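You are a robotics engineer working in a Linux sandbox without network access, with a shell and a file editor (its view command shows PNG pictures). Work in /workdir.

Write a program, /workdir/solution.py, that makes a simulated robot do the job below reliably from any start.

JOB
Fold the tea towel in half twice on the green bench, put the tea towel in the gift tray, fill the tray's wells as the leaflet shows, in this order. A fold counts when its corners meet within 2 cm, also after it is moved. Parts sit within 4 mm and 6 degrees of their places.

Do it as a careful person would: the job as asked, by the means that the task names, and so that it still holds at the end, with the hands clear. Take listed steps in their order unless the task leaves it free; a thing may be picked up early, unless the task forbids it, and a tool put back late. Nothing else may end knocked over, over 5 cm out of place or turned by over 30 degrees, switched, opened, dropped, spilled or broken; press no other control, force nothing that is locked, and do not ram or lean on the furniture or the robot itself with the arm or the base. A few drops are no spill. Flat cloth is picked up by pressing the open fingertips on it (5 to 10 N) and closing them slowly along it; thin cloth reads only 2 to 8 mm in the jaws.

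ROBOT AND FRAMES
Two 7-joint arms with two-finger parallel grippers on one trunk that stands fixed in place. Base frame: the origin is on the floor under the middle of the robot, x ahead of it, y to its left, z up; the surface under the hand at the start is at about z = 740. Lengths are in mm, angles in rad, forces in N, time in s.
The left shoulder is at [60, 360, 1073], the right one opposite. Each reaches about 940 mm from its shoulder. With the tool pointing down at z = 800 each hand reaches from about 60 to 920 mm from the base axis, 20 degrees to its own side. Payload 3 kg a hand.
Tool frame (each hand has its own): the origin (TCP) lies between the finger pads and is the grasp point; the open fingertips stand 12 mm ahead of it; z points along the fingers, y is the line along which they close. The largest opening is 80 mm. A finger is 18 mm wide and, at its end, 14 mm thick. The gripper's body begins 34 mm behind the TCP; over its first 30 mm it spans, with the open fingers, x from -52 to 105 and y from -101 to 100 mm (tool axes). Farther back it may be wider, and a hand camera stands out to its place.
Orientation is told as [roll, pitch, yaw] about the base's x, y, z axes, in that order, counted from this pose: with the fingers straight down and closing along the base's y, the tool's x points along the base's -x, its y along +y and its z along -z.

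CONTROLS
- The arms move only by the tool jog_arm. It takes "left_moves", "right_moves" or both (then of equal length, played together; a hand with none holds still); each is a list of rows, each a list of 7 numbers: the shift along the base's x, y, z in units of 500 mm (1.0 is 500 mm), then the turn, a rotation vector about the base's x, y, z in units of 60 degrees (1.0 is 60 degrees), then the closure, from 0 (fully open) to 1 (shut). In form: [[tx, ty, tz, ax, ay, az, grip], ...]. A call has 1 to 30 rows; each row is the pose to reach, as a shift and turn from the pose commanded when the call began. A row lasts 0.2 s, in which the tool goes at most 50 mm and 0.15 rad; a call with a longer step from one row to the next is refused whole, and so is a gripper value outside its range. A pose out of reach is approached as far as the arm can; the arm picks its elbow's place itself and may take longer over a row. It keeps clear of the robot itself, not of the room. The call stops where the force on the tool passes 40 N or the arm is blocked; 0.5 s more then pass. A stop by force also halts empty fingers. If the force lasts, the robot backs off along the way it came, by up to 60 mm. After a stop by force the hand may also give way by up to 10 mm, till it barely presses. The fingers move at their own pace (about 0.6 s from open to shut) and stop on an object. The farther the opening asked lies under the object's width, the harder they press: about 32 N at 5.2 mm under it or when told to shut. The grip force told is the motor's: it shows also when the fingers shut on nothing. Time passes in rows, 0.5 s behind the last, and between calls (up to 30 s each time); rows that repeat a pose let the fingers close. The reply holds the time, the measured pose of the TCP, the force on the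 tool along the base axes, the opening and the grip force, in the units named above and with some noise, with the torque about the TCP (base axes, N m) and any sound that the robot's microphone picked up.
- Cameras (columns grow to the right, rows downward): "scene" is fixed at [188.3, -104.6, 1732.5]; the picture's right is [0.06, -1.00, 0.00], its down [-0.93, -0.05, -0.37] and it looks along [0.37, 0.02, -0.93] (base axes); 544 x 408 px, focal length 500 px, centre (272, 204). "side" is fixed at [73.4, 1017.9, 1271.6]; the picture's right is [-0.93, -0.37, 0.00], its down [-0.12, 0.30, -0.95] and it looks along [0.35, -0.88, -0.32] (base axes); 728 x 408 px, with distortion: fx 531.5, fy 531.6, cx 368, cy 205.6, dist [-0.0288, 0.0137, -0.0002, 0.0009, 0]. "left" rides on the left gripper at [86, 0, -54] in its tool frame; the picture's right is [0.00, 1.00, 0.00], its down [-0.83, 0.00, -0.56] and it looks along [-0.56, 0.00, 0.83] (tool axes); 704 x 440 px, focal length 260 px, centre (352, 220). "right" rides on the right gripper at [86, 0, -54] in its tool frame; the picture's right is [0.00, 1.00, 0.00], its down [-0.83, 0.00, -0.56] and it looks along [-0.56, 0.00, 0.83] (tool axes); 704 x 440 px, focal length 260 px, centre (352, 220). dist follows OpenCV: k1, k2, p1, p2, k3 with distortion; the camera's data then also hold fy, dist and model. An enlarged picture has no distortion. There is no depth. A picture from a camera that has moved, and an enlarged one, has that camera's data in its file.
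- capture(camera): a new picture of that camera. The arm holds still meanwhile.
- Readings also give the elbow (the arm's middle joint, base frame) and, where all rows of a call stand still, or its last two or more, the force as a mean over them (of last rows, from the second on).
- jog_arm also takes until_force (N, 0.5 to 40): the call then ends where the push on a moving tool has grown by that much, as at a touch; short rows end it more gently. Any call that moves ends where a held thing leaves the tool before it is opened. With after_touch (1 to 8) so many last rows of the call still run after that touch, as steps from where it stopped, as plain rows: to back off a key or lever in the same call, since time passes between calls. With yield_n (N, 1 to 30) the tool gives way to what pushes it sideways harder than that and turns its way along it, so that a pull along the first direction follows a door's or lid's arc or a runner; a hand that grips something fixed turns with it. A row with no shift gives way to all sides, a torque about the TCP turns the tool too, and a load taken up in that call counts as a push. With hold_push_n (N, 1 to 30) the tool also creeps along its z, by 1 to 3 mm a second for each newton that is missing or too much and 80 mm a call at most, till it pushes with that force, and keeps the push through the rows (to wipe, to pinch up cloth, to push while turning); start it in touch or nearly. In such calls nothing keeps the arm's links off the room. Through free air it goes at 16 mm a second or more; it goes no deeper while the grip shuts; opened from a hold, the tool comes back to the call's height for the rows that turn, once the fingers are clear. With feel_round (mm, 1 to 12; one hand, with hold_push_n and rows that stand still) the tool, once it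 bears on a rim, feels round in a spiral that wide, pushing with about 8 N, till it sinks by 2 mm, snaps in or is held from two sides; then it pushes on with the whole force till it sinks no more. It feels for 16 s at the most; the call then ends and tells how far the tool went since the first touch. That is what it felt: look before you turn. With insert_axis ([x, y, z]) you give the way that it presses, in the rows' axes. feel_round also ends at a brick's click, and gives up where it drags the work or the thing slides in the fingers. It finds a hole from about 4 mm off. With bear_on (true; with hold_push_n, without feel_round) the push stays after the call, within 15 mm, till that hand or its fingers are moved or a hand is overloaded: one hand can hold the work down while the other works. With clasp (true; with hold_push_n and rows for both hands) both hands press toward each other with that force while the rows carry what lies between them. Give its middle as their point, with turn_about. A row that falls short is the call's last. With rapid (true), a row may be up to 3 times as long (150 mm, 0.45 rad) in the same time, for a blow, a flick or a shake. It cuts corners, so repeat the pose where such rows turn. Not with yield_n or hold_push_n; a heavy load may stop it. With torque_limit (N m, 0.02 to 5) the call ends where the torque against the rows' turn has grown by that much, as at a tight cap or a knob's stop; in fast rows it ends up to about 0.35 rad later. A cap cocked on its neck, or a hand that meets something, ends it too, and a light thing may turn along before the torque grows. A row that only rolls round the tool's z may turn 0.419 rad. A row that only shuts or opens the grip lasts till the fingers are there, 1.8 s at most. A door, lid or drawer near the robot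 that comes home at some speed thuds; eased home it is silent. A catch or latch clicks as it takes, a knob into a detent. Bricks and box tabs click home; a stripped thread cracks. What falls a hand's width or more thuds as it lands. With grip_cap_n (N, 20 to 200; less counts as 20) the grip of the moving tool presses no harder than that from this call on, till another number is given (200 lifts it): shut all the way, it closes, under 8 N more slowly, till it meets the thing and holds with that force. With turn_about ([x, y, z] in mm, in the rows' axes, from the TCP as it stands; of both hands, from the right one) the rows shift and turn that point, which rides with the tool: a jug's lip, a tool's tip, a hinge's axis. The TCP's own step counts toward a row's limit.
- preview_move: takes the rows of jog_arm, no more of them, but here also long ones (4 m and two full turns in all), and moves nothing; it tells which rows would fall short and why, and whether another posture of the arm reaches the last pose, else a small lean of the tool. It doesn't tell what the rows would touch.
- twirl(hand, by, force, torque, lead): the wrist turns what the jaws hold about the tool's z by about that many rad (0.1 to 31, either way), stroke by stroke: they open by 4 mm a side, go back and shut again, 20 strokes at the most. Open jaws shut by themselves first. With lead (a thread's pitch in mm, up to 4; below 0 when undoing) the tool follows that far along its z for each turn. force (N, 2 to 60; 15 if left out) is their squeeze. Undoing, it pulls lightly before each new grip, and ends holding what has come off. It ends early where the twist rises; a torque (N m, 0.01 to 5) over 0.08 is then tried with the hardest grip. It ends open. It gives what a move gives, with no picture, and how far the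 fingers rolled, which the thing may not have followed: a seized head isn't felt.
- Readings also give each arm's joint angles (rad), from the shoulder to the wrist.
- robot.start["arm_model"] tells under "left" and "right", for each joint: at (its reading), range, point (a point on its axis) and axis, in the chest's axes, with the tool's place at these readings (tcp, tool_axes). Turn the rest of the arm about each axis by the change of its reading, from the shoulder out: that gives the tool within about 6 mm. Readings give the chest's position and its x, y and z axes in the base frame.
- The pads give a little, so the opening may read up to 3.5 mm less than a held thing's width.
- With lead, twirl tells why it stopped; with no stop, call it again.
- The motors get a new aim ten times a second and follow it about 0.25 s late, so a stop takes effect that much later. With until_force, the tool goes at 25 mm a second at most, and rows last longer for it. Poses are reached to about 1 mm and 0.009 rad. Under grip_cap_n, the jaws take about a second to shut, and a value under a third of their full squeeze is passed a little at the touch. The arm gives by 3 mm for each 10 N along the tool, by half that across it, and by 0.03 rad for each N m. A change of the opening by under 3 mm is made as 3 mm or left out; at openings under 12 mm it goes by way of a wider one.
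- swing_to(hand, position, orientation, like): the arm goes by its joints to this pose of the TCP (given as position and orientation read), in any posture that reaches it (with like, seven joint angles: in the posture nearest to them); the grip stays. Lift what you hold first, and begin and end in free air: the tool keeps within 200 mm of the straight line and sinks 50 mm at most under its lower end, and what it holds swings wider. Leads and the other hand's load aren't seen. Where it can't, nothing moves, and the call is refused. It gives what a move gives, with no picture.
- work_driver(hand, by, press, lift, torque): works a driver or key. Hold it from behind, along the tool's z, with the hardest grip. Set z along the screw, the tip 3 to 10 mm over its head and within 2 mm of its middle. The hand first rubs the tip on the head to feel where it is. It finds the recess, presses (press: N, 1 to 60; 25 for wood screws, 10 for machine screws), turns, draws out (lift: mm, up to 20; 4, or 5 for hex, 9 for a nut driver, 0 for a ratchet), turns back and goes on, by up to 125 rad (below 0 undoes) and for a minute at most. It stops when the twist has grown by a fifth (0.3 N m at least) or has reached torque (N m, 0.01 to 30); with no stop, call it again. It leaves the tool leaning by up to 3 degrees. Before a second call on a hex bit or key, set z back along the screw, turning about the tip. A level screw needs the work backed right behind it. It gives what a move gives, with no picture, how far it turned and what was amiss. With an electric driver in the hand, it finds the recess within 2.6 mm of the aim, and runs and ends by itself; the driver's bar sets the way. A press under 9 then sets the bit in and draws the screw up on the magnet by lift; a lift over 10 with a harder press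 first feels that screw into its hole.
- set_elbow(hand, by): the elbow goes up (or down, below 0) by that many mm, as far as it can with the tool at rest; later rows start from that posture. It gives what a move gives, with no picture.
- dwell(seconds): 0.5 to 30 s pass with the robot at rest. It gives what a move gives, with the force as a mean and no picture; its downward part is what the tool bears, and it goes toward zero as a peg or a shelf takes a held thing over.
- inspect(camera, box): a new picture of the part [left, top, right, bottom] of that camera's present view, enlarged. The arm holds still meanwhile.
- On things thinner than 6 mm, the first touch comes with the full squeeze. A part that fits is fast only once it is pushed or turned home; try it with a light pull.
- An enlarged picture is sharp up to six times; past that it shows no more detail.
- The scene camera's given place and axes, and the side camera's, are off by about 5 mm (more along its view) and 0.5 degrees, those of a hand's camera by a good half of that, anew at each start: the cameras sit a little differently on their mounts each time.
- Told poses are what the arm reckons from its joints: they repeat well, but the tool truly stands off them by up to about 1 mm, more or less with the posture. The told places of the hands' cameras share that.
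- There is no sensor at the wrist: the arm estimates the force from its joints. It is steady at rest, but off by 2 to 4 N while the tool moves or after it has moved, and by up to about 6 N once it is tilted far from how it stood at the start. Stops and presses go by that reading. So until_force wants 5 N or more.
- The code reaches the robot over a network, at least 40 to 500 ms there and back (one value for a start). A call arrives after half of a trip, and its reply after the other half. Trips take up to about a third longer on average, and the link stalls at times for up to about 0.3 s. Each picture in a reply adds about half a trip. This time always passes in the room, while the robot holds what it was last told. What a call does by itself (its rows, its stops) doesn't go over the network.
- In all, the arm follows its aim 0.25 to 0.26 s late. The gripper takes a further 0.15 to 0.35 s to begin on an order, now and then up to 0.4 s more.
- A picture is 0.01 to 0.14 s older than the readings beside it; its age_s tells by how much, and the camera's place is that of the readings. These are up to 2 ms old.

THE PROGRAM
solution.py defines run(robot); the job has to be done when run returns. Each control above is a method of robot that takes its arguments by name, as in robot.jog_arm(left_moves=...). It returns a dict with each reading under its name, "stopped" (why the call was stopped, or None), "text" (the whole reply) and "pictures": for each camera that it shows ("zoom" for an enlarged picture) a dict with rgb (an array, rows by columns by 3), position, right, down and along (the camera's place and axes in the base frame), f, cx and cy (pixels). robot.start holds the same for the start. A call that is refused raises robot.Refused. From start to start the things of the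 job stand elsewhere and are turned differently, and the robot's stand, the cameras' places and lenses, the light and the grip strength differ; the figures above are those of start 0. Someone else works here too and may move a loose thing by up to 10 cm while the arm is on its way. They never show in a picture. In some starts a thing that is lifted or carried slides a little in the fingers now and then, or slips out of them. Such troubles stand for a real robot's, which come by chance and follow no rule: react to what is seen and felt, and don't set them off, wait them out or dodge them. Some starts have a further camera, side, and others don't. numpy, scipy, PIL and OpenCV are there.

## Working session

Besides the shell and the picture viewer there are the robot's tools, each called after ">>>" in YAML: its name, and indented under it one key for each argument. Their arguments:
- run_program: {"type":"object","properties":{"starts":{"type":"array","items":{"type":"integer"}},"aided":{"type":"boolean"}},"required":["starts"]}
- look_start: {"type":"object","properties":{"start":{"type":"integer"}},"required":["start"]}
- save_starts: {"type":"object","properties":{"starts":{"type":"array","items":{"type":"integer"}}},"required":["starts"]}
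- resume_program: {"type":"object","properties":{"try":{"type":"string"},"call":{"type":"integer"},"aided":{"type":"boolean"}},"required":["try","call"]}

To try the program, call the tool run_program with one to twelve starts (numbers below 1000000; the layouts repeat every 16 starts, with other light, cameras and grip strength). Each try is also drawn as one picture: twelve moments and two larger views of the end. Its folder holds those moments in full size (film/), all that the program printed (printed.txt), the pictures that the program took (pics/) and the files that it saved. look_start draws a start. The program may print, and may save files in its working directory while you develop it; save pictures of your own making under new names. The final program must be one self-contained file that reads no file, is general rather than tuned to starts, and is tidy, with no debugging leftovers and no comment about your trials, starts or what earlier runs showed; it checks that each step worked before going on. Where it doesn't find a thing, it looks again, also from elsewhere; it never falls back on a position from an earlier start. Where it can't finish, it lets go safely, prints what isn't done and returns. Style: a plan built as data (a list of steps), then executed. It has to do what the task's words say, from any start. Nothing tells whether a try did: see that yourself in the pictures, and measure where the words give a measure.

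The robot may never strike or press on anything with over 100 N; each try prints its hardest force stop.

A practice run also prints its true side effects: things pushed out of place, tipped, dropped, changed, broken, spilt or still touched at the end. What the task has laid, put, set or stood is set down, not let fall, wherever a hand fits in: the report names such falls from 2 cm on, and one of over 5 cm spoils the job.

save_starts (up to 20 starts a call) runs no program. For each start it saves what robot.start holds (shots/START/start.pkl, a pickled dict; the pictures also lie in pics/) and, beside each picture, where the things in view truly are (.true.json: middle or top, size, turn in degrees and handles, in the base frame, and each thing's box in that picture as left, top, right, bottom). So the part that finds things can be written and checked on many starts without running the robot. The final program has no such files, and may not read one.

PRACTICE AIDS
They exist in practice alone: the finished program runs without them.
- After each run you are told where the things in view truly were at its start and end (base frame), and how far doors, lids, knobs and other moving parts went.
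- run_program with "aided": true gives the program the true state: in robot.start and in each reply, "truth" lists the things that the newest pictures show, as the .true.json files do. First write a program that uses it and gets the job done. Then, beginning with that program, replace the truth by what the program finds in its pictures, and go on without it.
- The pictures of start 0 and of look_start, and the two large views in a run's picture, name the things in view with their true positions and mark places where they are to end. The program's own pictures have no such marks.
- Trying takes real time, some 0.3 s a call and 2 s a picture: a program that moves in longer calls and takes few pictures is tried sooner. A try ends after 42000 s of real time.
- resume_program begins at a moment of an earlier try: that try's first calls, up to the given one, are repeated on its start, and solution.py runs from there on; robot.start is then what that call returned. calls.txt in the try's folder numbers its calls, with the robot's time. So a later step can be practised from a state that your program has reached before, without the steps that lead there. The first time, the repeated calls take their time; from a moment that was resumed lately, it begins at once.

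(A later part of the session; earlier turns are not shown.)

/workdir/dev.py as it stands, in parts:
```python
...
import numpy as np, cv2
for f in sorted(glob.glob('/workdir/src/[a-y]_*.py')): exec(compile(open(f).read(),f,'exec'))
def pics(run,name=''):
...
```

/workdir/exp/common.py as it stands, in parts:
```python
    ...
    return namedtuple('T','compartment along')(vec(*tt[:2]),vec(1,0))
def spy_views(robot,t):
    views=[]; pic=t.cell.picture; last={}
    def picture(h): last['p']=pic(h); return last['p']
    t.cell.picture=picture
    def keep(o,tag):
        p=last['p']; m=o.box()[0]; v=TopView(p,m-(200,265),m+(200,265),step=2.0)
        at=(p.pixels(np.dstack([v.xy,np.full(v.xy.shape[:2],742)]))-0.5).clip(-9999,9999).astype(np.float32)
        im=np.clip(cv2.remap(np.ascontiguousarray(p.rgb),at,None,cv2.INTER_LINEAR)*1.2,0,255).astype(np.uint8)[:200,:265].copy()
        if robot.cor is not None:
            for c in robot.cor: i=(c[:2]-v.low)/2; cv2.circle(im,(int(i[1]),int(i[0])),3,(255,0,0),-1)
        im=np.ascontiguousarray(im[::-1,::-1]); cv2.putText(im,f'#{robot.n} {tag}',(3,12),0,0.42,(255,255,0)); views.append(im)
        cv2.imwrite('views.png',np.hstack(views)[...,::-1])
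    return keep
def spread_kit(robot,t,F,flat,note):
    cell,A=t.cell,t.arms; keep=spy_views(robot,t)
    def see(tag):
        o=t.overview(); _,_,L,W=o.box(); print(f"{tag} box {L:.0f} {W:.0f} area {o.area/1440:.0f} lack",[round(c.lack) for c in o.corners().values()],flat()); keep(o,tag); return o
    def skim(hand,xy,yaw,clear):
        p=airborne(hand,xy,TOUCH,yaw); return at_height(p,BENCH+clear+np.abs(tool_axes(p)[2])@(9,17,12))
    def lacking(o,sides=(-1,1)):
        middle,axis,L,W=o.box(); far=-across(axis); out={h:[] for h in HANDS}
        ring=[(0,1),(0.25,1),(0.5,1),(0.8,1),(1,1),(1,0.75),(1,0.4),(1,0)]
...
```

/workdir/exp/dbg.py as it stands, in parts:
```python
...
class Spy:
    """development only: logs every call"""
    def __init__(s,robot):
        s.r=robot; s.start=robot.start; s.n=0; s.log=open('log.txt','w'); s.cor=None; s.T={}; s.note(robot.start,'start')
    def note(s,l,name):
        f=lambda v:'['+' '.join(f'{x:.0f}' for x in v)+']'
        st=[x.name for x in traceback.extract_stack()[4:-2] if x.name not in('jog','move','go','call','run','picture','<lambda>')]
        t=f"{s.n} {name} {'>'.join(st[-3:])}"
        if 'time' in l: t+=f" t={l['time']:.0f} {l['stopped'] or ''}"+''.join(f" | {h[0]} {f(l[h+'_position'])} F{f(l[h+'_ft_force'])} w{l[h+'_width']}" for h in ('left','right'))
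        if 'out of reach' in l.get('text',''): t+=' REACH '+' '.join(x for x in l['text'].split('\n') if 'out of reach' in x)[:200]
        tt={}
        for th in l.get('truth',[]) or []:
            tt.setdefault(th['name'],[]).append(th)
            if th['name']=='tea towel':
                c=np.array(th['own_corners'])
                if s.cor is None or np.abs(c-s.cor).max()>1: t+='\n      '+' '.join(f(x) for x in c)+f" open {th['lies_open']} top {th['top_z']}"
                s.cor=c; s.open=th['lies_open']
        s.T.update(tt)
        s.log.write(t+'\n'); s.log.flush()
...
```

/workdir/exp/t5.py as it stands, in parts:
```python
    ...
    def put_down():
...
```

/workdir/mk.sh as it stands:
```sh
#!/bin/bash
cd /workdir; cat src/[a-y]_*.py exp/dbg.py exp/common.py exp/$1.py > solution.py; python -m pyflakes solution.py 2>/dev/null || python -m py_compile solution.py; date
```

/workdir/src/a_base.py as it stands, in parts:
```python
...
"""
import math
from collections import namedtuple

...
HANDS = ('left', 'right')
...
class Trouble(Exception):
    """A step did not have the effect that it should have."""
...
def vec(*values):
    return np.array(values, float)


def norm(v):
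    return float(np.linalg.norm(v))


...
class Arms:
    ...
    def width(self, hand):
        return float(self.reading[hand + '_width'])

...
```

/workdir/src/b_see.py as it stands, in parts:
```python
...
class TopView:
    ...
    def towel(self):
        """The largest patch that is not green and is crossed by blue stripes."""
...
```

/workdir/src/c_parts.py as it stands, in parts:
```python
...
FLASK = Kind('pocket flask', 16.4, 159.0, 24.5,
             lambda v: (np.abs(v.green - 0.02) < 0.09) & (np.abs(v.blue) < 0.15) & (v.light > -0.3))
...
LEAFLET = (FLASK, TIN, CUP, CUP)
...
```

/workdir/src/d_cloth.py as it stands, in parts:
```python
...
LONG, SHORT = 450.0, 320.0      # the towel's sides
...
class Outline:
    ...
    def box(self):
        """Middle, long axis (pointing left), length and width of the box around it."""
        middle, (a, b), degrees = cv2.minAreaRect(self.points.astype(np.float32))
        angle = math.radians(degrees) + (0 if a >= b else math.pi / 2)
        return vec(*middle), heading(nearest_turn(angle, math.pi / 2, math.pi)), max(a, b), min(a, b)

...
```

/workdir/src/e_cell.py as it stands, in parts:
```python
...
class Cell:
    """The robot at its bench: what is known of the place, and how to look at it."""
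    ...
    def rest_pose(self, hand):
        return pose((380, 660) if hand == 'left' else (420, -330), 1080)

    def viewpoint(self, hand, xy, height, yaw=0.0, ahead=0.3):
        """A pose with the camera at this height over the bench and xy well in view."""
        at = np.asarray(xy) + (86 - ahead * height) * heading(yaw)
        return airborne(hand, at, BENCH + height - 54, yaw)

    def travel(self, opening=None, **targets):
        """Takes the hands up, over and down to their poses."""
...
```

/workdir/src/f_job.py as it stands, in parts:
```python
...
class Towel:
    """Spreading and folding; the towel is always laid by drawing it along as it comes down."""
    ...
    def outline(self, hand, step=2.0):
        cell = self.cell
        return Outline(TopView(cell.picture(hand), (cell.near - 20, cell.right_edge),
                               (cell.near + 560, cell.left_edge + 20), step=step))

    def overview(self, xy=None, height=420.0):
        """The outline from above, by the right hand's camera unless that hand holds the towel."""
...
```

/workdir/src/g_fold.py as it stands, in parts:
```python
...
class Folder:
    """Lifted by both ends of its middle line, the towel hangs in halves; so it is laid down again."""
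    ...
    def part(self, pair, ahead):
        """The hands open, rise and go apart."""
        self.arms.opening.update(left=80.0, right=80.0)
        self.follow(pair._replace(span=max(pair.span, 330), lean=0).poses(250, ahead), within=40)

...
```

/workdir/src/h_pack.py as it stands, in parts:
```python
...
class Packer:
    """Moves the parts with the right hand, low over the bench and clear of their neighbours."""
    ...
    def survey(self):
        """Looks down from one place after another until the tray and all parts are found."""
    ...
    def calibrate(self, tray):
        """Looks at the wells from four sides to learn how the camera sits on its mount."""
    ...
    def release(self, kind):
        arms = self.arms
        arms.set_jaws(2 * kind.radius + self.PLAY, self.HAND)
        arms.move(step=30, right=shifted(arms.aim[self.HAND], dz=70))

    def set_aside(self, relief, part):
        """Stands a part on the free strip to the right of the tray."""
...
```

View /workdir/v/a.png

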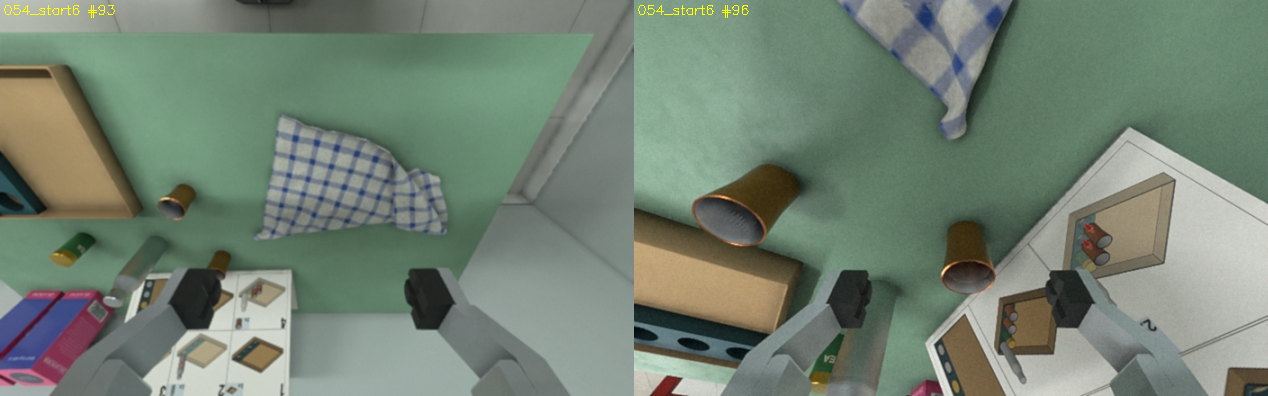

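```bash
cd /workdir; cat src/h_pack.py src/c_parts.py
```

```text
def grid(xs, ys, zs):
    return np.array(np.meshgrid(xs, ys, zs)).reshape(3, -1).T


class Packer:
    """Moves the parts with the right hand, low over the bench and clear of their neighbours."""

    HAND = 'right'
    BITE = 10.0         # how far under a part's top the TCP holds it
    PLAY = 22.0         # how much wider than the top the jaws come down
    BODY = np.vstack([grid(np.linspace(-52, 40, 11), np.linspace(-101, 101, 21), [-34, -70]),
                      grid(np.linspace(45, 105, 7), np.linspace(-30, 30, 7), [-34, -70]),
                      grid(np.linspace(-55, 55, 7), np.linspace(-55, 55, 7), [-110])])

    def __init__(self, cell):
        self.cell, self.arms = cell, cell.arms

    # -- looking

    def survey(self):
        """Looks down from one place after another until the tray and all parts are found."""
        cell = self.cell
        low, high = vec(cell.near + 4, cell.right_edge + 8), vec(cell.near + 700, cell.left_edge - 8)
        self.arms.opening[self.HAND] = 80.0
        cell.travel(left=cell.rest_pose('left'))
        pictures, relief = [], None
        for ahead, aside in [(130, 170), (130, 390), (340, 610), (340, 390), (340, 170), (130, 610),
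                             (130, 800), (300, 800), (240, 500), (240, 280), (240, 60), (420, 280)]:
            view = airborne(self.HAND, (cell.near + ahead, cell.right_edge + aside), 1100, math.pi)
            view[4] = max(view[4], 0.4)
            if within_reach(self.HAND, view):
                cell.travel(right=view)
                pictures.append(cell.picture(self.HAND))
            if len(pictures) >= 5:
                tray = Tray(pictures, low, high)
                relief = Relief(pictures, low, high, tray, find_parts(pictures, low, high, tray))
                if len(relief.parts) == len(LEAFLET):
                    break
        return relief

    def calibrate(self, tray):
        """Looks at the wells from four sides to learn how the camera sits on its mount."""
        cell = self.cell
        sightings = [[] for _ in tray.wells]
        for turn, height in (2.2, 380), (0.9, 260), (-0.9, 380), (-2.2, 260):
            yaw = easy_yaw(self.HAND, tray.strip) + turn
            cell.travel(right=cell.viewpoint(self.HAND, tray.strip, height, yaw, 0.4))
            picture = cell.picture(self.HAND)
            for mark, well, radius in zip(sightings, tray.wells, WELL_RADII):
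                seen = find_circle(picture, well, WELL_RIM, radius, within=15)
                if seen is not None:
                    mark.append((picture, picture.pixels([*seen, WELL_RIM])))
        if sum(map(len, sightings)) < 11:
            raise Trouble('the wells do not show from all sides')
        cell.mount[self.HAND] = find_mount([mark for mark in sightings if mark], WELL_RIM)

    def pinpoint(self, near, z, radius, yaw, floor, colour=None):
        """The middle of a circle, seen from close above it."""
        self.cell.travel(right=airborne(self.HAND, near, max(z + 90, floor), yaw))
        middle = find_circle(self.cell.picture(self.HAND), near, z, radius, colour)
        if middle is None:
            raise Trouble('something is no longer where it was seen')
        return middle

    # -- room for the hand

    def holding(self, kind, xy, foot, yaw, tilt):
        """The pose that holds a part standing on this level; it leans about the jaws' own line."""
        return pose(xy, foot + kind.height - self.BITE, yaw, tilt * heading(yaw))

    def clearance(self, relief, heights, kind, p):
        inner = kind.radius + self.PLAY / 2
        fingers = np.vstack([grid([-9, 9], [inner, inner + 7, inner + 14], [12]), grid([-9, 9], [inner + 26], [-10])])
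        points = p[:3] + np.vstack([self.BODY, fingers, fingers * [1, -1, 1]]) @ tool_axes(p).T
        return np.min(points[:, 2] - relief.view.at(heights, points[:, :2]))

    def best_hold(self, relief, heights, kind, xy, foot, tilt, wish):
        """The pose with the most room around it, turned as little as may be from a wished yaw."""
        options = []
        for yaw in easy_yaw(self.HAND, xy) + np.linspace(-2.4, 2.4, 33):
            p = self.holding(kind, xy, foot, yaw, tilt)
            if within_reach(self.HAND, p) and within_reach(self.HAND, shifted(p, dz=80)):
                options.append((min(self.clearance(relief, heights, kind, p), 16) - 0.6 * abs(yaw - wish), p))
        return max(options, key=lambda option: option[0], default=(-math.inf, None))

    def choose_holds(self, relief, part, xy, foot):
        """The poses for taking a part and for setting it down, or None where there is no room."""
        heights, options = relief.without(part), []
        for tilt in 0, 0.2, -0.2, 0.3, 0.4, -0.4, 0.5, 0.6, -0.6, -0.75:
            room, place = self.best_hold(relief, heights, part.kind, xy, foot, tilt, 0.0)
            if place is not None:
                room_there, pick = self.best_hold(relief, heights, part.kind, part.xy, part.foot, tilt, place[3])
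                options.append((min(room, room_there), min(room, room_there) - 3 * abs(tilt), pick, place))
        room, _, pick, place = max(options, key=lambda option: option[1], default=(0, 0, None, None))
        return (pick, place) if room > 3 else None

    def low_way(self, relief, part, pick, place):
        """From above one pose to above the other, round tall things and low over the rest."""
        heights, tilt = relief.without(part), pick[4:] @ heading(pick[3])
        rim = np.array([(part.kind.girth + 10) * heading(angle) for angle in np.arange(12) * math.pi / 6])
        options = []
        for lane in [], [place[1] + 150], [place[1] - 150]:
            corners = np.array([pick[:2], *[(x, y) for y in lane for x in (pick[0], place[0])], place[:2]])
            gone = np.cumsum([0, *np.linalg.norm(np.diff(corners, axis=0), axis=1) + 1])
            way, lifts = [], []
            for s in np.linspace(0, 1, 4 + round(max(gone[-1] / 20, abs(place[3] - pick[3]) / 0.08))):
                xy = vec(*[np.interp(s * gone[-1], gone, values) for values in corners.T])
                way.append(self.holding(part.kind, xy, BENCH, np.interp(s, [0.15, 0.8], [pick[3], place[3]]), tilt))
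                lifts.append(max(relief.view.at(heights, xy + rim).max() - BENCH + 16,
                                 10 - self.clearance(relief, heights, part.kind, way[-1])))
            way = [shifted(p, dz=lift) for p, lift in zip(way, ndimage.maximum_filter1d(lifts, 5))]
            options.append((max(lifts) + gone[-1] / 10 + 100 * sum(not within_reach(self.HAND, p) for p in way), way))
        return min(options, key=lambda option: option[0])[1]

    # -- the hand on the parts

    def check_hold(self, kind):
        if abs(self.arms.width(self.HAND) - 2 * kind.radius) > 6:
            raise Trouble(f'the {kind.name} is not between the fingers')

    def bring(self, relief, part, pick, place):
        """Takes a part and brings it to just above its place."""
        arms, kind = self.arms, part.kind
        floor = max(p.foot + p.kind.height for p in relief.parts if norm(p.xy - part.xy) < 170) + 25
        arms.opening[self.HAND] = 2 * kind.radius + self.PLAY
        pick[:2] = self.pinpoint(part.xy, part.foot + kind.height, kind.radius, pick[3], floor, kind.colour)
        arms.go(right=[at_height(pick, arms.aim[self.HAND][2]), shifted(pick, dz=self.BITE + 22)])
        if arms.move(step=5, options={'until_force': 10}, right=pick):
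            raise Trouble(f'the hand met something at the {kind.name}')
        arms.set_jaws(0, self.HAND)
        self.check_hold(kind)
        arms.go(step=30, right=self.low_way(relief, part, pick, place), rest=1)
        self.check_hold(kind)

    def lower(self, place):
        """Goes down until the part bears on something; tells how far above its place that is."""
        for force in 6, 10:
            self.arms.move(step=4, options={'until_force': force}, right=shifted(place, dz=-5))
            short = self.arms.measured(self.HAND)[2] - place[2]
            if short < 3:
                break
        return short

    def release(self, kind):
        arms = self.arms
        arms.set_jaws(2 * kind.radius + self.PLAY, self.HAND)
        arms.move(step=30, right=shifted(arms.aim[self.HAND], dz=70))

    def set_aside(self, relief, part):
        """Stands a part on the free strip to the right of the tray."""
        cell = self.cell
        spots = grid(np.arange(cell.near + 70, cell.near + 450, 20), cell.right_edge + vec(80, 110), [0])[:, :2]
        room = ndimage.distance_transform_edt(relief.without(part) < BENCH + 5) * relief.view.step
        spots = [xy for xy in spots if 340 < norm(xy - SHOULDER[self.HAND]) < 700]
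        for xy in sorted(spots, key=lambda xy: 0.02 * abs(xy[0] - cell.near - 330) - min(relief.view.at(room, xy), 105))[:6]:
            holds = self.choose_holds(relief, part, xy, BENCH)
            if holds:
                self.bring(relief, part, *holds)
                self.lower(holds[1])
                return self.release(part.kind)
        raise Trouble(f'there is no room to take the {part.kind.name}')

    def seat(self, relief, part, well, holds):
        """Brings a part to its well and feels it in."""
        arms, (pick, place) = self.arms, holds
        place[:2] = self.pinpoint(relief.tray.wells[well], WELL_RIM, WELL_RADII[well], place[3], 940)
        self.bring(relief, part, pick, place)
        short = self.lower(place)
        if short > 3:
            arms.jog({self.HAND: [(arms.aim[self.HAND], 0)] * 3}, hold_push_n=12, feel_round=4, insert_axis=[0, 0, -1])
        self.release(part.kind)


# ---------------------------------------------------------------- the parts and the tray

# A part is known by its round top: that circle's radius, its height and its colour.
Kind = namedtuple('Kind', 'name radius height girth colour')
Part = namedtuple('Part', 'kind xy foot')

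FLASK = Kind('pocket flask', 16.4, 159.0, 24.5,
             lambda v: (np.abs(v.green - 0.02) < 0.09) & (np.abs(v.blue) < 0.15) & (v.light > -0.3))
TIN = Kind('tea tin', 21.4, 68.7, 21.5, lambda v: (v.blue < -0.7) & (v.green > 0.17))
CUP = Kind('copper cup', 24.6, 61.0, 25.5, lambda v: (v.green < 0.13) & (v.blue < 0.15))

# The leaflet: with the wells on the right they hold, from the far end, these parts.
LEAFLET = (FLASK, TIN, CUP, CUP)
WELL_RADII = (24.7, 21.1, 22.0, 22.0)
WELL_PITCH = 68.0
TRAY_FLOOR, WELL_RIM, TRAY_RIM = BENCH + 4, BENCH + 25, BENCH + 35


def find_circle(picture, near, z, radius, colour=None, within=12.0):
    """The middle of a level circle that lies close to a place, or None."""
    view = TopView(picture, near - radius - within - 8, near + radius + within + 8, z, 0.7)
    score = view.circles(radius) * (np.linalg.norm(view.xy - near, axis=-1) < within)
    peak = np.maximum(score - 0.8 * score.max(), 0)
    if score.max() < 0.42:
        return None
    middle = view.low + view.step * vec(*ndimage.center_of_mass(peak))
    if colour and colour(view)[np.linalg.norm(view.xy - middle, axis=-1) < radius - 4].mean() < 0.6:
        return None
    return middle


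def find_parts(pictures, low, high, tray):
    """The upright parts whose tops show at the same place in two pictures."""
    parts = []
    for kind in dict.fromkeys(LEAFLET):
        views = [TopView(picture, low, high, BENCH + 2 + kind.height) for picture in pictures]
        scores = [v.circles(kind.radius) * v.share(v.seen & kind.colour(v), kind.radius - 4) for v in views]
        agreed = np.sort([ndimage.maximum_filter(score, 3) for score in scores], axis=0)[-2]
        total = np.sum(scores, axis=0)
        for _ in range(LEAFLET.count(kind)):
            if agreed.max() > 0.36:
                best = np.unravel_index(np.argmax(total * (agreed > 0.9 * agreed.max())), total.shape)
                xy = views[0].xy[best]
                parts.append(Part(kind, xy, TRAY_FLOOR if tray.covers(xy) else BENCH))
                agreed[np.linalg.norm(views[0].xy - xy, axis=-1) < 45] = 0
    return parts


class Tray:
    """The gift tray, found by its teal strip of wells."""

    def __init__(self, pictures, low, high):
        views = [TopView(picture, low, high, WELL_RIM) for picture in pictures]
        view = views[0]
        teal = sum(v.seen & (np.abs(v.blue - 0.35) < 0.15) & (np.abs(v.green - 0.17) < 0.08) for v in views)
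        patches, count = ndimage.label(view.grow(teal >= 2, 6))
        strip = (teal >= 2) & (patches == 1 + np.argmax(np.bincount(patches.ravel(), minlength=2)[1:]))
        if not count or strip.sum() < 500:
            raise Trouble('the gift tray is not in view')
        middle, sides, degrees = cv2.minAreaRect(view.xy[strip].astype(np.float32))
        if not (255 < max(sides) < 290 and 55 < min(sides) < 95):
            raise Trouble('the gift tray is not wholly in view')
        self.strip = vec(*middle)
        self.along = heading(math.radians(degrees) + (0 if sides[0] > sides[1] else math.pi / 2))
        green = np.any([v.bench() for v in views], axis=0)
        beside = self.strip + np.linspace(-90, 90, 10)[:, None] * self.along
        if view.at(green, beside + 110 * across(self.along)).sum() > view.at(green, beside - 110 * across(self.along)).sum():
            self.along = -self.along
        self.wells = [self.strip + (1.5 - i) * WELL_PITCH * self.along for i in range(len(LEAFLET))]
        self.compartment = self.strip + 139 * across(self.along)

    def covers(self, xy, margin=0.0):
        offsets = xy - self.strip
        return ((np.abs(offsets @ self.along) < 140 + margin)
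                & (np.abs(offsets @ across(self.along) - 102) < 143 + margin))

    def holds(self, part, well, within=12.0):
        return part.kind is LEAFLET[well] and norm(part.xy - self.wells[well]) < within


class Relief:
    """How high the things on the bench stand, for keeping the hand off them."""

    def __init__(self, pictures, low, high, tray, parts):
        views = [TopView(picture, low, high, BENCH, 4.0) for picture in pictures]
        self.view = view = views[0]
        self.tray, self.parts = tray, parts
        known = tray.covers(view.xy, 12) | np.any([v.bench() for v in views], axis=0)
        for part in parts:
            known |= np.linalg.norm(view.xy - part.xy, axis=-1) < 60
        towel = view.grow(np.any([v.towel() for v in views], axis=0), 8) & ~known
        other = view.grow(view.grow(view.grow(~known & ~towel, -8), 40), -32)
        sloping = np.minimum(260, 10 + 2.2 * view.step * ndimage.distance_transform_edt(other))
        self.fixed = BENCH + np.maximum(other * sloping, 60 * towel)
        self.fixed[tray.covers(view.xy, 3)] = TRAY_RIM

    def without(self, taken):
        """The heights with one part taken away; they fall off steeply beside each thing."""
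        heights = self.fixed
        for part in self.parts:
            if part is not taken:
                gap = np.linalg.norm(self.view.xy - part.xy, axis=-1) - part.kind.girth - 3
                heights = np.maximum(heights, part.foot + part.kind.height - 8 * np.maximum(gap, 0))
        return heights
```

```bash
cd /workdir; cat > src/i_plan.py <<'E'


class Job:
    """The steps of the plan; each one looks before it acts and checks what it has done."""

    def __init__(self, robot):
        self.cell = Cell(robot)
        self.packer = Packer(self.cell)
        self.towel = self.spreader = self.folder = self.outline = self.tray = None
        self.insets = itertools.cycle((20, 28, 14))

    def look_round(self):
        self.cell.survey()
        self.tray = self.packer.survey().tray
        self.packer.calibrate(self.tray)
        self.towel = Towel(self.cell, self.tray)
        self.spreader, self.folder = Spreader(self.towel), Folder(self.towel)

    def is_in_the_way(self, part):
        depth, y = part.xy[0] - self.cell.near, part.xy[1]
        return (y > self.towel.right_y - 150 or y > self.towel.tray_side - 60 and depth < 440
                or part.kind is FLASK and depth < 400 and y > self.tray.compartment[1] - 200)

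    def clear_bench(self):
        for _ in range(len(LEAFLET) + 1):
            relief = self.packer.survey()
            self.tray = relief.tray
            parts = sorted(filter(self.is_in_the_way, relief.parts), key=lambda part: (-part.kind.height, -part.xy[1]))
            if not any(self.packer.set_aside(relief, part) for part in parts):
                return

    def spread(self):
        self.outline = self.spreader.spread()

    def fold_lengthwise(self):
        self.folder.fold_lengthwise(self.outline, next(self.insets))
        self.outline = self.towel.overview(self.folder.first_fold + vec(80, 0))
        self.check_size('the first fold', LONG, SHORT / 2)

    def fold_across(self):
        self.folder.fold_across(self.outline)
        self.outline = self.towel.overview(self.folder.second_fold + vec(110, 0))
        self.check_size('the second fold', LONG / 2, SHORT / 2)

    def check_size(self, fold, length, width):
        seen = self.outline.box()[2:]
        if not (-10 < seen[0] - length < 35 and -10 < seen[1] - width < 25):
            raise Trouble(f'after {fold} the towel measures {seen[0]:.0f} by {seen[1]:.0f} mm')

    def put_in_tray(self):
        self.folder.put_in_tray(self.outline, self.tray)

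    def let_go(self):
        if self.towel:
            self.towel.put_down()
        for hand in HANDS:
            self.cell.rest(hand)


# What a step is for, what it does, how many steps to go back where it fails, and how often.
Step = namedtuple('Step', 'goal action back tries')

PLAN = [
    Step('find the bench and the tray', Job.look_round, 0, 3),
    Step('stand the parts clear of the folding place', Job.clear_bench, 0, 6),
    Step('spread the towel', Job.spread, 0, 2),
    Step('fold the towel lengthwise', Job.fold_lengthwise, 1, 12),
    Step('fold the towel across', Job.fold_across, 2, 8),
    Step('put the towel in the tray', Job.put_in_tray, 3, 5),
]


def run(robot):
    job, failures, at = Job(robot), Counter(), 0
    while at < len(PLAN):
        step = PLAN[at]
        try:
            step.action(job)
            at += 1
        except (Trouble, robot.Refused) as trouble:
            print(f'Could not {step.goal}: {trouble}.')
            job.let_go()
            failures[at] += 1
            if failures[at] == step.tries:
                print('Not done:', '; '.join(step.goal for step in PLAN[at:]))
                return
            at -= step.back
    print('The job is done.')
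E
python - <<'E'
p='/workdir/src/'
s=open(p+'a_base.py').read()
s=s.replace("import math\nfrom collections import namedtuple","import itertools\nimport math\nfrom collections import Counter, namedtuple")
open(p+'a_base.py','w').write(s)
s=open(p+'h_pack.py').read()
s=s.replace('''"""Stands a part on the free strip to the right of the tray."""''','''"""Stands a part on the free strip to the right of the tray; tells whether there was room."""''')
s=s.replace("""                return self.release(part.kind)
        raise Trouble(f'there is no room to take the {part.kind.name}')""","""                self.release(part.kind)
                return True
        return False""")
open(p+'h_pack.py','w').write(s)
s=open('/workdir/exp/common.py').read()
s=s[s.index('def spy_views'):s.index('def spread_kit')]
s+='''class Enough(BaseException): pass
def flat(robot):
    c=robot.cor; i=np.argsort(c[:,0]); n=c[i[:2]][np.argsort(c[i[:2],1])]; f=c[i[2:]][np.argsort(c[i[2:],1])]; d=lambda a,b:norm((a-b)[:2])
    return f"N{450-d(*n):.0f} F{450-d(*f):.0f} R{320-d(n[0],f[0]):.0f} L{320-d(n[1],f[1]):.0f} z{(np.r_[n[:,2],f[:,2]]-741).astype(int).tolist()}".replace(', ',',')
def gap(robot):
    c=robot.cor; d=np.sort(np.linalg.norm(c[:,None]-c[None],axis=-1)[np.triu_indices(4,1)])
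    if d[-1]>200: o=c[np.argsort(c[:,1])]; return f"GAPS {d[0]:.0f} {d[1]:.0f} "+' '.join(str((q[np.argmax(q[:,2])]-q[np.argmin(q[:,2])]).round().astype(int).tolist()) for q in (o[:2],o[2:])).replace(', ',',')
    o=c[np.argsort(c[:,2])]; return f"GAP {d[-1]:.0f} "+str((o-vec(*c.mean(0)[:2],740)).round().astype(int).tolist()).replace(', ',',')
def hook(obj,name,before=None,after=None):
    f=getattr(obj,name)
    def g(*a,**k):
        if before: before(*a,**k)
        r=f(*a,**k)
        if after: after(r,*a,**k)
        return r
    setattr(obj,name,g)
def spied(robot,cap=1e9):
    """development only: logs the steps against the truth"""
    robot=Spy(robot); global print
    print=lambda *a:(robot.log.write(f'## #{robot.n} {robot.t:.0f}s '+' '.join(str(x) for x in a).replace('\\n','').replace('array','')+'\\n'),robot.log.flush())
    np.set_printoptions(precision=1,suppress=True); S={'last':'start'}
    def keep(t,o,tag):
        S['keep'](o,tag)
    def init(r,t,*a): S['keep']=spy_views(robot,t)
    hook(Towel,'__init__',after=init)
    true=lambda f:f(robot) if robot.cor is not None else ''
    def found(o,t):
        _,_,L,W=o.box(); print(f"{S['last']} {L:.0f}x{W:.0f} a{o.area/1440:.0f} k{[round(x) for x in o.lacks()]}".replace(', ',','),true(flat),'FLAT'*bool(o.lies_flat())); keep(t,o,S['last'])
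        if robot.t>cap: raise Enough
    hook(Towel,'find',after=found)
    for n in 'open_out','turn_over','lay_afresh','fetch': hook(Spreader,n,before=lambda *a,n=n:S.update(last=n))
    hook(Spreader,'draw_diagonal',after=lambda r,*a:print(f' diag {r:.0f}'))
    def sized(j,fold,*a):
        S['last']=fold[4:]; print(fold[4:],np.round(j.outline.box()[2:]),true(gap)); keep(j.towel,j.outline,fold[4:])
    hook(Job,'check_size',before=sized)
    hook(Towel,'drape',before=lambda t,*a:print(' pleats',[t.arms.width(h) for h in HANDS]))
    return robot,S,true
'''
open('/workdir/exp/common.py','w').write(s)
s=open('/workdir/exp/dbg.py').read()
s=s.replace("s.r=robot; s.start=robot.start;","s.r=robot; s.Refused=robot.Refused; s.t=0; s.start=robot.start;").replace("if 'time' in l: t+=","s.t=l.get('time',s.t)\n        if 'time' in l: t+=").replace("'picture','<lambda>')","'picture','<lambda>','g','real_run')")
open('/workdir/exp/dbg.py','w').write(s)
E
cat > exp/w1.py <<'E'
real_run=run
def run(robot):
    robot,S,true=spied(robot,900)
    def shots(j,xy,tag):
        c=j.cell; c.travel(left=c.rest_pose('left'),right=c.viewpoint('right',xy,230,0,0.67)); c.picture('right'); robot.inspect(camera='right',box=[177,80,527,300]); print(tag,true(gap))
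    hook(Folder,'put_in_tray',before=lambda f,o,t:shots(f,o.middle,'SHOT'),after=lambda r,f,o,t:shots(f,t.compartment,'TRAY'))
    try: real_run(robot)
    except Enough: print('enough')
    except Exception: print('CRASH',traceback.format_exc()[-600:])
E
./mk.sh w1
```

```text
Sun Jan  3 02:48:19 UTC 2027
```

>>> run_program:
  starts: [0,2,4,5,7,9,12,14]
  aided: true

```text
start 0: the program ran to its end; ended at 184 s after 82 calls; force stops 0; side effects: none; picture: runs/059_start0/film.png
truly, at the start (base frame, mm): tea towel middle [498.0, 166.0, 758.0], its own corners [[425.0, 119.0, 741.0], [477.0, 52.0, 741.0], [505.0, 241.0, 741.0], [437.0, 270.0, 742.0]], 26% lying open; green bench top [695.0, -50.0, 740.0], turned 90.0 degrees; gift tray top [500.0, -293.0, 744.0], turned 90.0 degrees; copper cup middle [760.0, -293.0, 770.0], turned -135.0 degrees; copper cup middle [707.0, -95.0, 770.0], turned 84.0 degrees; tea tin middle [729.0, -210.0, 775.0], turned -135.0 degrees; pocket flask middle [740.0, -418.0, 820.0], turned -178.0 degrees; gift tray middle [500.0, -330.0, 757.0], turned -90.0 degrees
truly, at the end (base frame, mm): tea towel middle [498.0, 166.0, 758.0], its own corners [[425.0, 119.0, 741.0], [477.0, 52.0, 741.0], [505.0, 241.0, 741.0], [437.0, 270.0, 742.0]], 26% lying open; green bench top [695.0, -50.0, 740.0], turned 90.0 degrees; gift tray top [500.0, -293.0, 744.0], turned 90.0 degrees; copper cup middle [760.0, -293.0, 770.0], turned -135.0 degrees; copper cup middle [707.0, -95.0, 770.0], turned 84.0 degrees; tea tin middle [660.0, -618.0, 775.0], turned -137.0 degrees; pocket flask middle [740.0, -418.0, 820.0], turned -178.0 degrees; gift tray middle [500.0, -330.0, 757.0], turned -90.0 degrees

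start 2: the program ran to its end; ended at 925 s after 331 calls; force stops 0; side effects: none; picture: runs/059_start2/film.png
truly, at the start (base frame, mm): tea towel middle [666.0, 248.0, 759.0], its own corners [[600.0, 189.0, 741.0], [662.0, 140.0, 741.0], [646.0, 372.0, 741.0], [665.0, 402.0, 741.0]], 25% lying open; green bench top [795.0, 50.0, 740.0], turned 90.0 degrees; gift tray top [600.0, -193.0, 744.0], turned 90.0 degrees; copper cup middle [806.0, -86.0, 770.0], turned -12.0 degrees; copper cup middle [777.0, 85.0, 770.0], turned -46.0 degrees; tea tin middle [791.0, -182.0, 775.0], turned -96.0 degrees; pocket flask middle [907.0, -266.0, 820.0], turned -160.0 degrees; gift tray middle [600.0, -230.0, 757.0], turned -90.0 degrees
truly, at the end (base frame, mm): tea towel middle [676.0, 184.0, 745.0], its own corners [[539.0, 404.0, 756.0], [792.0, 401.0, 741.0], [801.0, -44.0, 741.0], [576.0, -19.0, 741.0]], 78% lying open; green bench top [795.0, 50.0, 740.0], turned 90.0 degrees; gift tray top [600.0, -193.0, 744.0], turned 90.0 degrees; copper cup middle [598.0, -506.0, 770.0], turned 8.0 degrees; copper cup middle [738.0, -501.0, 770.0], turned -48.0 degrees; tea tin middle [797.0, -200.0, 775.0], turned -68.0 degrees; pocket flask middle [907.0, -266.0, 820.0], turned -160.0 degrees

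start 4: the program ran to its end; ended at 1038 s after 354 calls; force stops 0; side effects: none; picture: runs/059_start4/film.png
truly, at the start (base frame, mm): tea towel middle [423.0, 206.0, 757.0], its own corners [[384.0, 123.0, 741.0], [470.0, 92.0, 741.0], [375.0, 312.0, 741.0], [327.0, 231.0, 748.0]], 29% lying open; green bench top [595.0, 50.0, 740.0], turned 90.0 degrees; gift tray top [400.0, -193.0, 744.0], turned 90.0 degrees; copper cup middle [655.0, -164.0, 770.0], turned 138.0 degrees; copper cup middle [638.0, 12.0, 770.0], turned -98.0 degrees; tea tin middle [488.0, -7.0, 775.0], turned 15.0 degrees; pocket flask middle [666.0, -290.0, 820.0], turned -115.0 degrees; gift tray middle [400.0, -230.0, 757.0], turned -90.0 degrees; large mug box middle [890.0, -390.0, 840.0], turned -88.0 degrees; gift leaflet middle [842.0, -62.0, 873.0], turned -93.0 degrees; large mug box middle [890.0, -500.0, 840.0], turned -91.0 degrees
truly, at the end (base frame, mm): tea towel middle [517.0, 371.0, 745.0], its own corners [[630.0, 140.0, 751.0], [383.0, 152.0, 743.0], [387.0, 602.0, 741.0], [637.0, 584.0, 748.0]], 80% lying open; green bench top [595.0, 50.0, 740.0], turned 90.0 degrees; gift tray top [400.0, -193.0, 744.0], turned 90.0 degrees; copper cup middle [655.0, -164.0, 770.0], turned 138.0 degrees; copper cup middle [423.0, -506.0, 770.0], turned -102.0 degrees; tea tin middle [562.0, -505.0, 775.0], turned 11.0 degrees; pocket flask middle [666.0, -290.0, 820.0], turned -115.0 degrees

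start 5: the program ran to its end; ended at 949 s after 336 calls; force stops 0; side effects: none; picture: runs/059_start5/film.png
truly, at the start (base frame, mm): tea towel middle [630.0, 260.0, 760.0], its own corners [[572.0, 206.0, 741.0], [625.0, 151.0, 745.0], [634.0, 377.0, 741.0], [561.0, 389.0, 741.0]], 26% lying open; green bench top [745.0, 0.0, 740.0], turned 90.0 degrees; gift tray top [550.0, -243.0, 744.0], turned 90.0 degrees; copper cup middle [668.0, 50.0, 770.0], turned -118.0 degrees; copper cup middle [748.0, -81.0, 770.0], turned 30.0 degrees; tea tin middle [806.0, 41.0, 775.0], turned -99.0 degrees; pocket flask middle [802.0, -286.0, 820.0], turned 8.0 degrees; gift tray middle [550.0, -280.0, 757.0], turned -90.0 degrees
truly, at the end (base frame, mm): tea towel middle [572.0, 373.0, 753.0], its own corners [[627.0, 194.0, 747.0], [540.0, 155.0, 760.0], [628.0, 527.0, 752.0], [637.0, 519.0, 741.0]], 28% lying open; green bench top [745.0, 0.0, 740.0], turned 90.0 degrees; gift tray top [550.0, -243.0, 744.0], turned 90.0 degrees; copper cup middle [567.0, -561.0, 770.0], turned -115.0 degrees; copper cup middle [446.0, -531.0, 770.0], turned 26.0 degrees; tea tin middle [706.0, -561.0, 775.0], turned -128.0 degrees; pocket flask middle [802.0, -286.0, 820.0], turned 8.0 degrees

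start 7: the program ran to its end; ended at 901 s after 315 calls; force stops 0; side effects: none; picture: runs/059_start7/film.png
truly, at the start (base frame, mm): tea towel middle [551.0, 345.0, 758.0], its own corners [[474.0, 295.0, 741.0], [547.0, 245.0, 741.0], [571.0, 462.0, 741.0], [491.0, 441.0, 748.0]], 27% lying open; green bench top [645.0, 100.0, 740.0], turned 90.0 degrees; gift tray top [450.0, -143.0, 744.0], turned 90.0 degrees; copper cup middle [656.0, -19.0, 770.0], turned 32.0 degrees; copper cup middle [499.0, 68.0, 770.0], turned -149.0 degrees; tea tin middle [680.0, -127.0, 775.0], turned 78.0 degrees; pocket flask middle [647.0, -230.0, 820.0], turned -120.0 degrees; gift tray middle [450.0, -180.0, 757.0], turned -90.0 degrees; large mug box middle [940.0, -340.0, 840.0], turned -88.0 degrees; gift leaflet middle [871.0, 71.0, 873.0], turned -81.0 degrees; large mug box middle [940.0, -450.0, 840.0], turned -91.0 degrees
truly, at the end (base frame, mm): tea towel middle [545.0, 342.0, 746.0], its own corners [[689.0, 562.0, 748.0], [414.0, 516.0, 741.0], [426.0, 108.0, 749.0], [647.0, 152.0, 741.0]], 77% lying open; green bench top [645.0, 100.0, 740.0], turned 90.0 degrees; gift tray top [450.0, -143.0, 744.0], turned 90.0 degrees; copper cup middle [710.0, -424.0, 770.0], turned 45.0 degrees; copper cup middle [455.0, -454.0, 770.0], turned -146.0 degrees; tea tin middle [680.0, -127.0, 775.0], turned 78.0 degrees; pocket flask middle [614.0, -454.0, 820.0], turned -117.0 degrees

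start 9: the program ran to its end; ended at 1130 s after 422 calls; force stops 0; side effects: none; picture: runs/059_start9/film.png
truly, at the start (base frame, mm): tea towel middle [618.0, 42.0, 757.0], its own corners [[529.0, 1.0, 741.0], [578.0, -72.0, 741.0], [660.0, 151.0, 741.0], [642.0, 190.0, 741.0]], 26% lying open; green bench top [795.0, -100.0, 740.0], turned 90.0 degrees; gift tray top [600.0, -343.0, 744.0], turned 90.0 degrees; copper cup middle [803.0, -202.0, 770.0], turned -45.0 degrees; copper cup middle [733.0, -113.0, 770.0], turned -43.0 degrees; tea tin middle [883.0, -505.0, 775.0], turned 59.0 degrees; pocket flask middle [805.0, -439.0, 820.0], turned 115.0 degrees; gift tray middle [600.0, -380.0, 757.0], turned -90.0 degrees
truly, at the end (base frame, mm): tea towel middle [668.0, 128.0, 746.0], its own corners [[601.0, -2.0, 741.0], [780.0, -48.0, 763.0], [809.0, 349.0, 748.0], [570.0, 331.0, 746.0]], 71% lying open; green bench top [795.0, -100.0, 740.0], turned 90.0 degrees; gift tray top [600.0, -343.0, 744.0], turned 90.0 degrees; copper cup middle [619.0, -665.0, 770.0], turned -42.0 degrees; copper cup middle [540.0, -666.0, 770.0], turned -44.0 degrees; tea tin middle [883.0, -505.0, 775.0], turned 59.0 degrees; pocket flask middle [697.0, -637.0, 820.0], turned 115.0 degrees

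start 12: the program ran to its end; ended at 971 s after 387 calls; force stops 0; side effects: none; picture: runs/059_start12/film.png
truly, at the start (base frame, mm): tea towel middle [414.0, 227.0, 755.0], its own corners [[376.0, 155.0, 741.0], [448.0, 114.0, 745.0], [373.0, 339.0, 741.0], [305.0, 349.0, 741.0]], 30% lying open; green bench top [645.0, 0.0, 740.0], turned 90.0 degrees; gift tray top [450.0, -243.0, 744.0], turned 90.0 degrees; copper cup middle [716.0, -53.0, 770.0], turned -96.0 degrees; copper cup middle [708.0, -138.0, 770.0], turned 49.0 degrees; tea tin middle [730.0, -265.0, 775.0], turned 8.0 degrees; pocket flask middle [619.0, -82.0, 820.0], turned 153.0 degrees; gift tray middle [450.0, -280.0, 757.0], turned -90.0 degrees; gift leaflet middle [900.0, -50.0, 873.0], turned -90.0 degrees; large mug box middle [940.0, -440.0, 840.0], turned -88.0 degrees
truly, at the end (base frame, mm): tea towel middle [536.0, 318.0, 746.0], its own corners [[656.0, 88.0, 747.0], [457.0, 111.0, 741.0], [397.0, 544.0, 754.0], [683.0, 524.0, 747.0]], 78% lying open; green bench top [645.0, 0.0, 740.0], turned 90.0 degrees; gift tray top [450.0, -243.0, 744.0], turned 90.0 degrees; copper cup middle [453.0, -558.0, 770.0], turned -122.0 degrees; copper cup middle [353.0, -557.0, 770.0], turned 47.0 degrees; tea tin middle [730.0, -265.0, 775.0], turned 8.0 degrees; pocket flask middle [613.0, -558.0, 820.0], turned 150.0 degrees

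start 14: the program ran to its end; ended at 909 s after 342 calls; force stops 0; side effects: none; picture: runs/059_start14/film.png
truly, at the start (base frame, mm): tea towel middle [537.0, 359.0, 759.0], its own corners [[463.0, 283.0, 741.0], [571.0, 268.0, 741.0], [516.0, 459.0, 744.0], [419.0, 412.0, 741.0]], 31% lying open; green bench top [745.0, 100.0, 740.0], turned 90.0 degrees; gift tray top [550.0, -143.0, 744.0], turned 90.0 degrees; copper cup middle [615.0, 73.0, 770.0], turned -106.0 degrees; copper cup middle [794.0, 39.0, 770.0], turned -26.0 degrees; tea tin middle [756.0, -54.0, 775.0], turned 26.0 degrees; pocket flask middle [774.0, -317.0, 820.0], turned 109.0 degrees; gift tray middle [550.0, -180.0, 757.0], turned -90.0 degrees
truly, at the end (base frame, mm): tea towel middle [627.0, 249.0, 747.0], its own corners [[492.0, 479.0, 748.0], [752.0, 431.0, 741.0], [755.0, 15.0, 743.0], [502.0, 37.0, 750.0]], 77% lying open; green bench top [745.0, 100.0, 740.0], turned 90.0 degrees; gift tray top [550.0, -143.0, 744.0], turned 90.0 degrees; copper cup middle [630.0, -428.0, 770.0], turned -76.0 degrees; copper cup middle [450.0, -429.0, 770.0], turned -64.0 degrees; tea tin middle [549.0, -457.0, 775.0], turned 25.0 degrees; pocket flask middle [709.0, -458.0, 820.0], turned 106.0 degrees
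```

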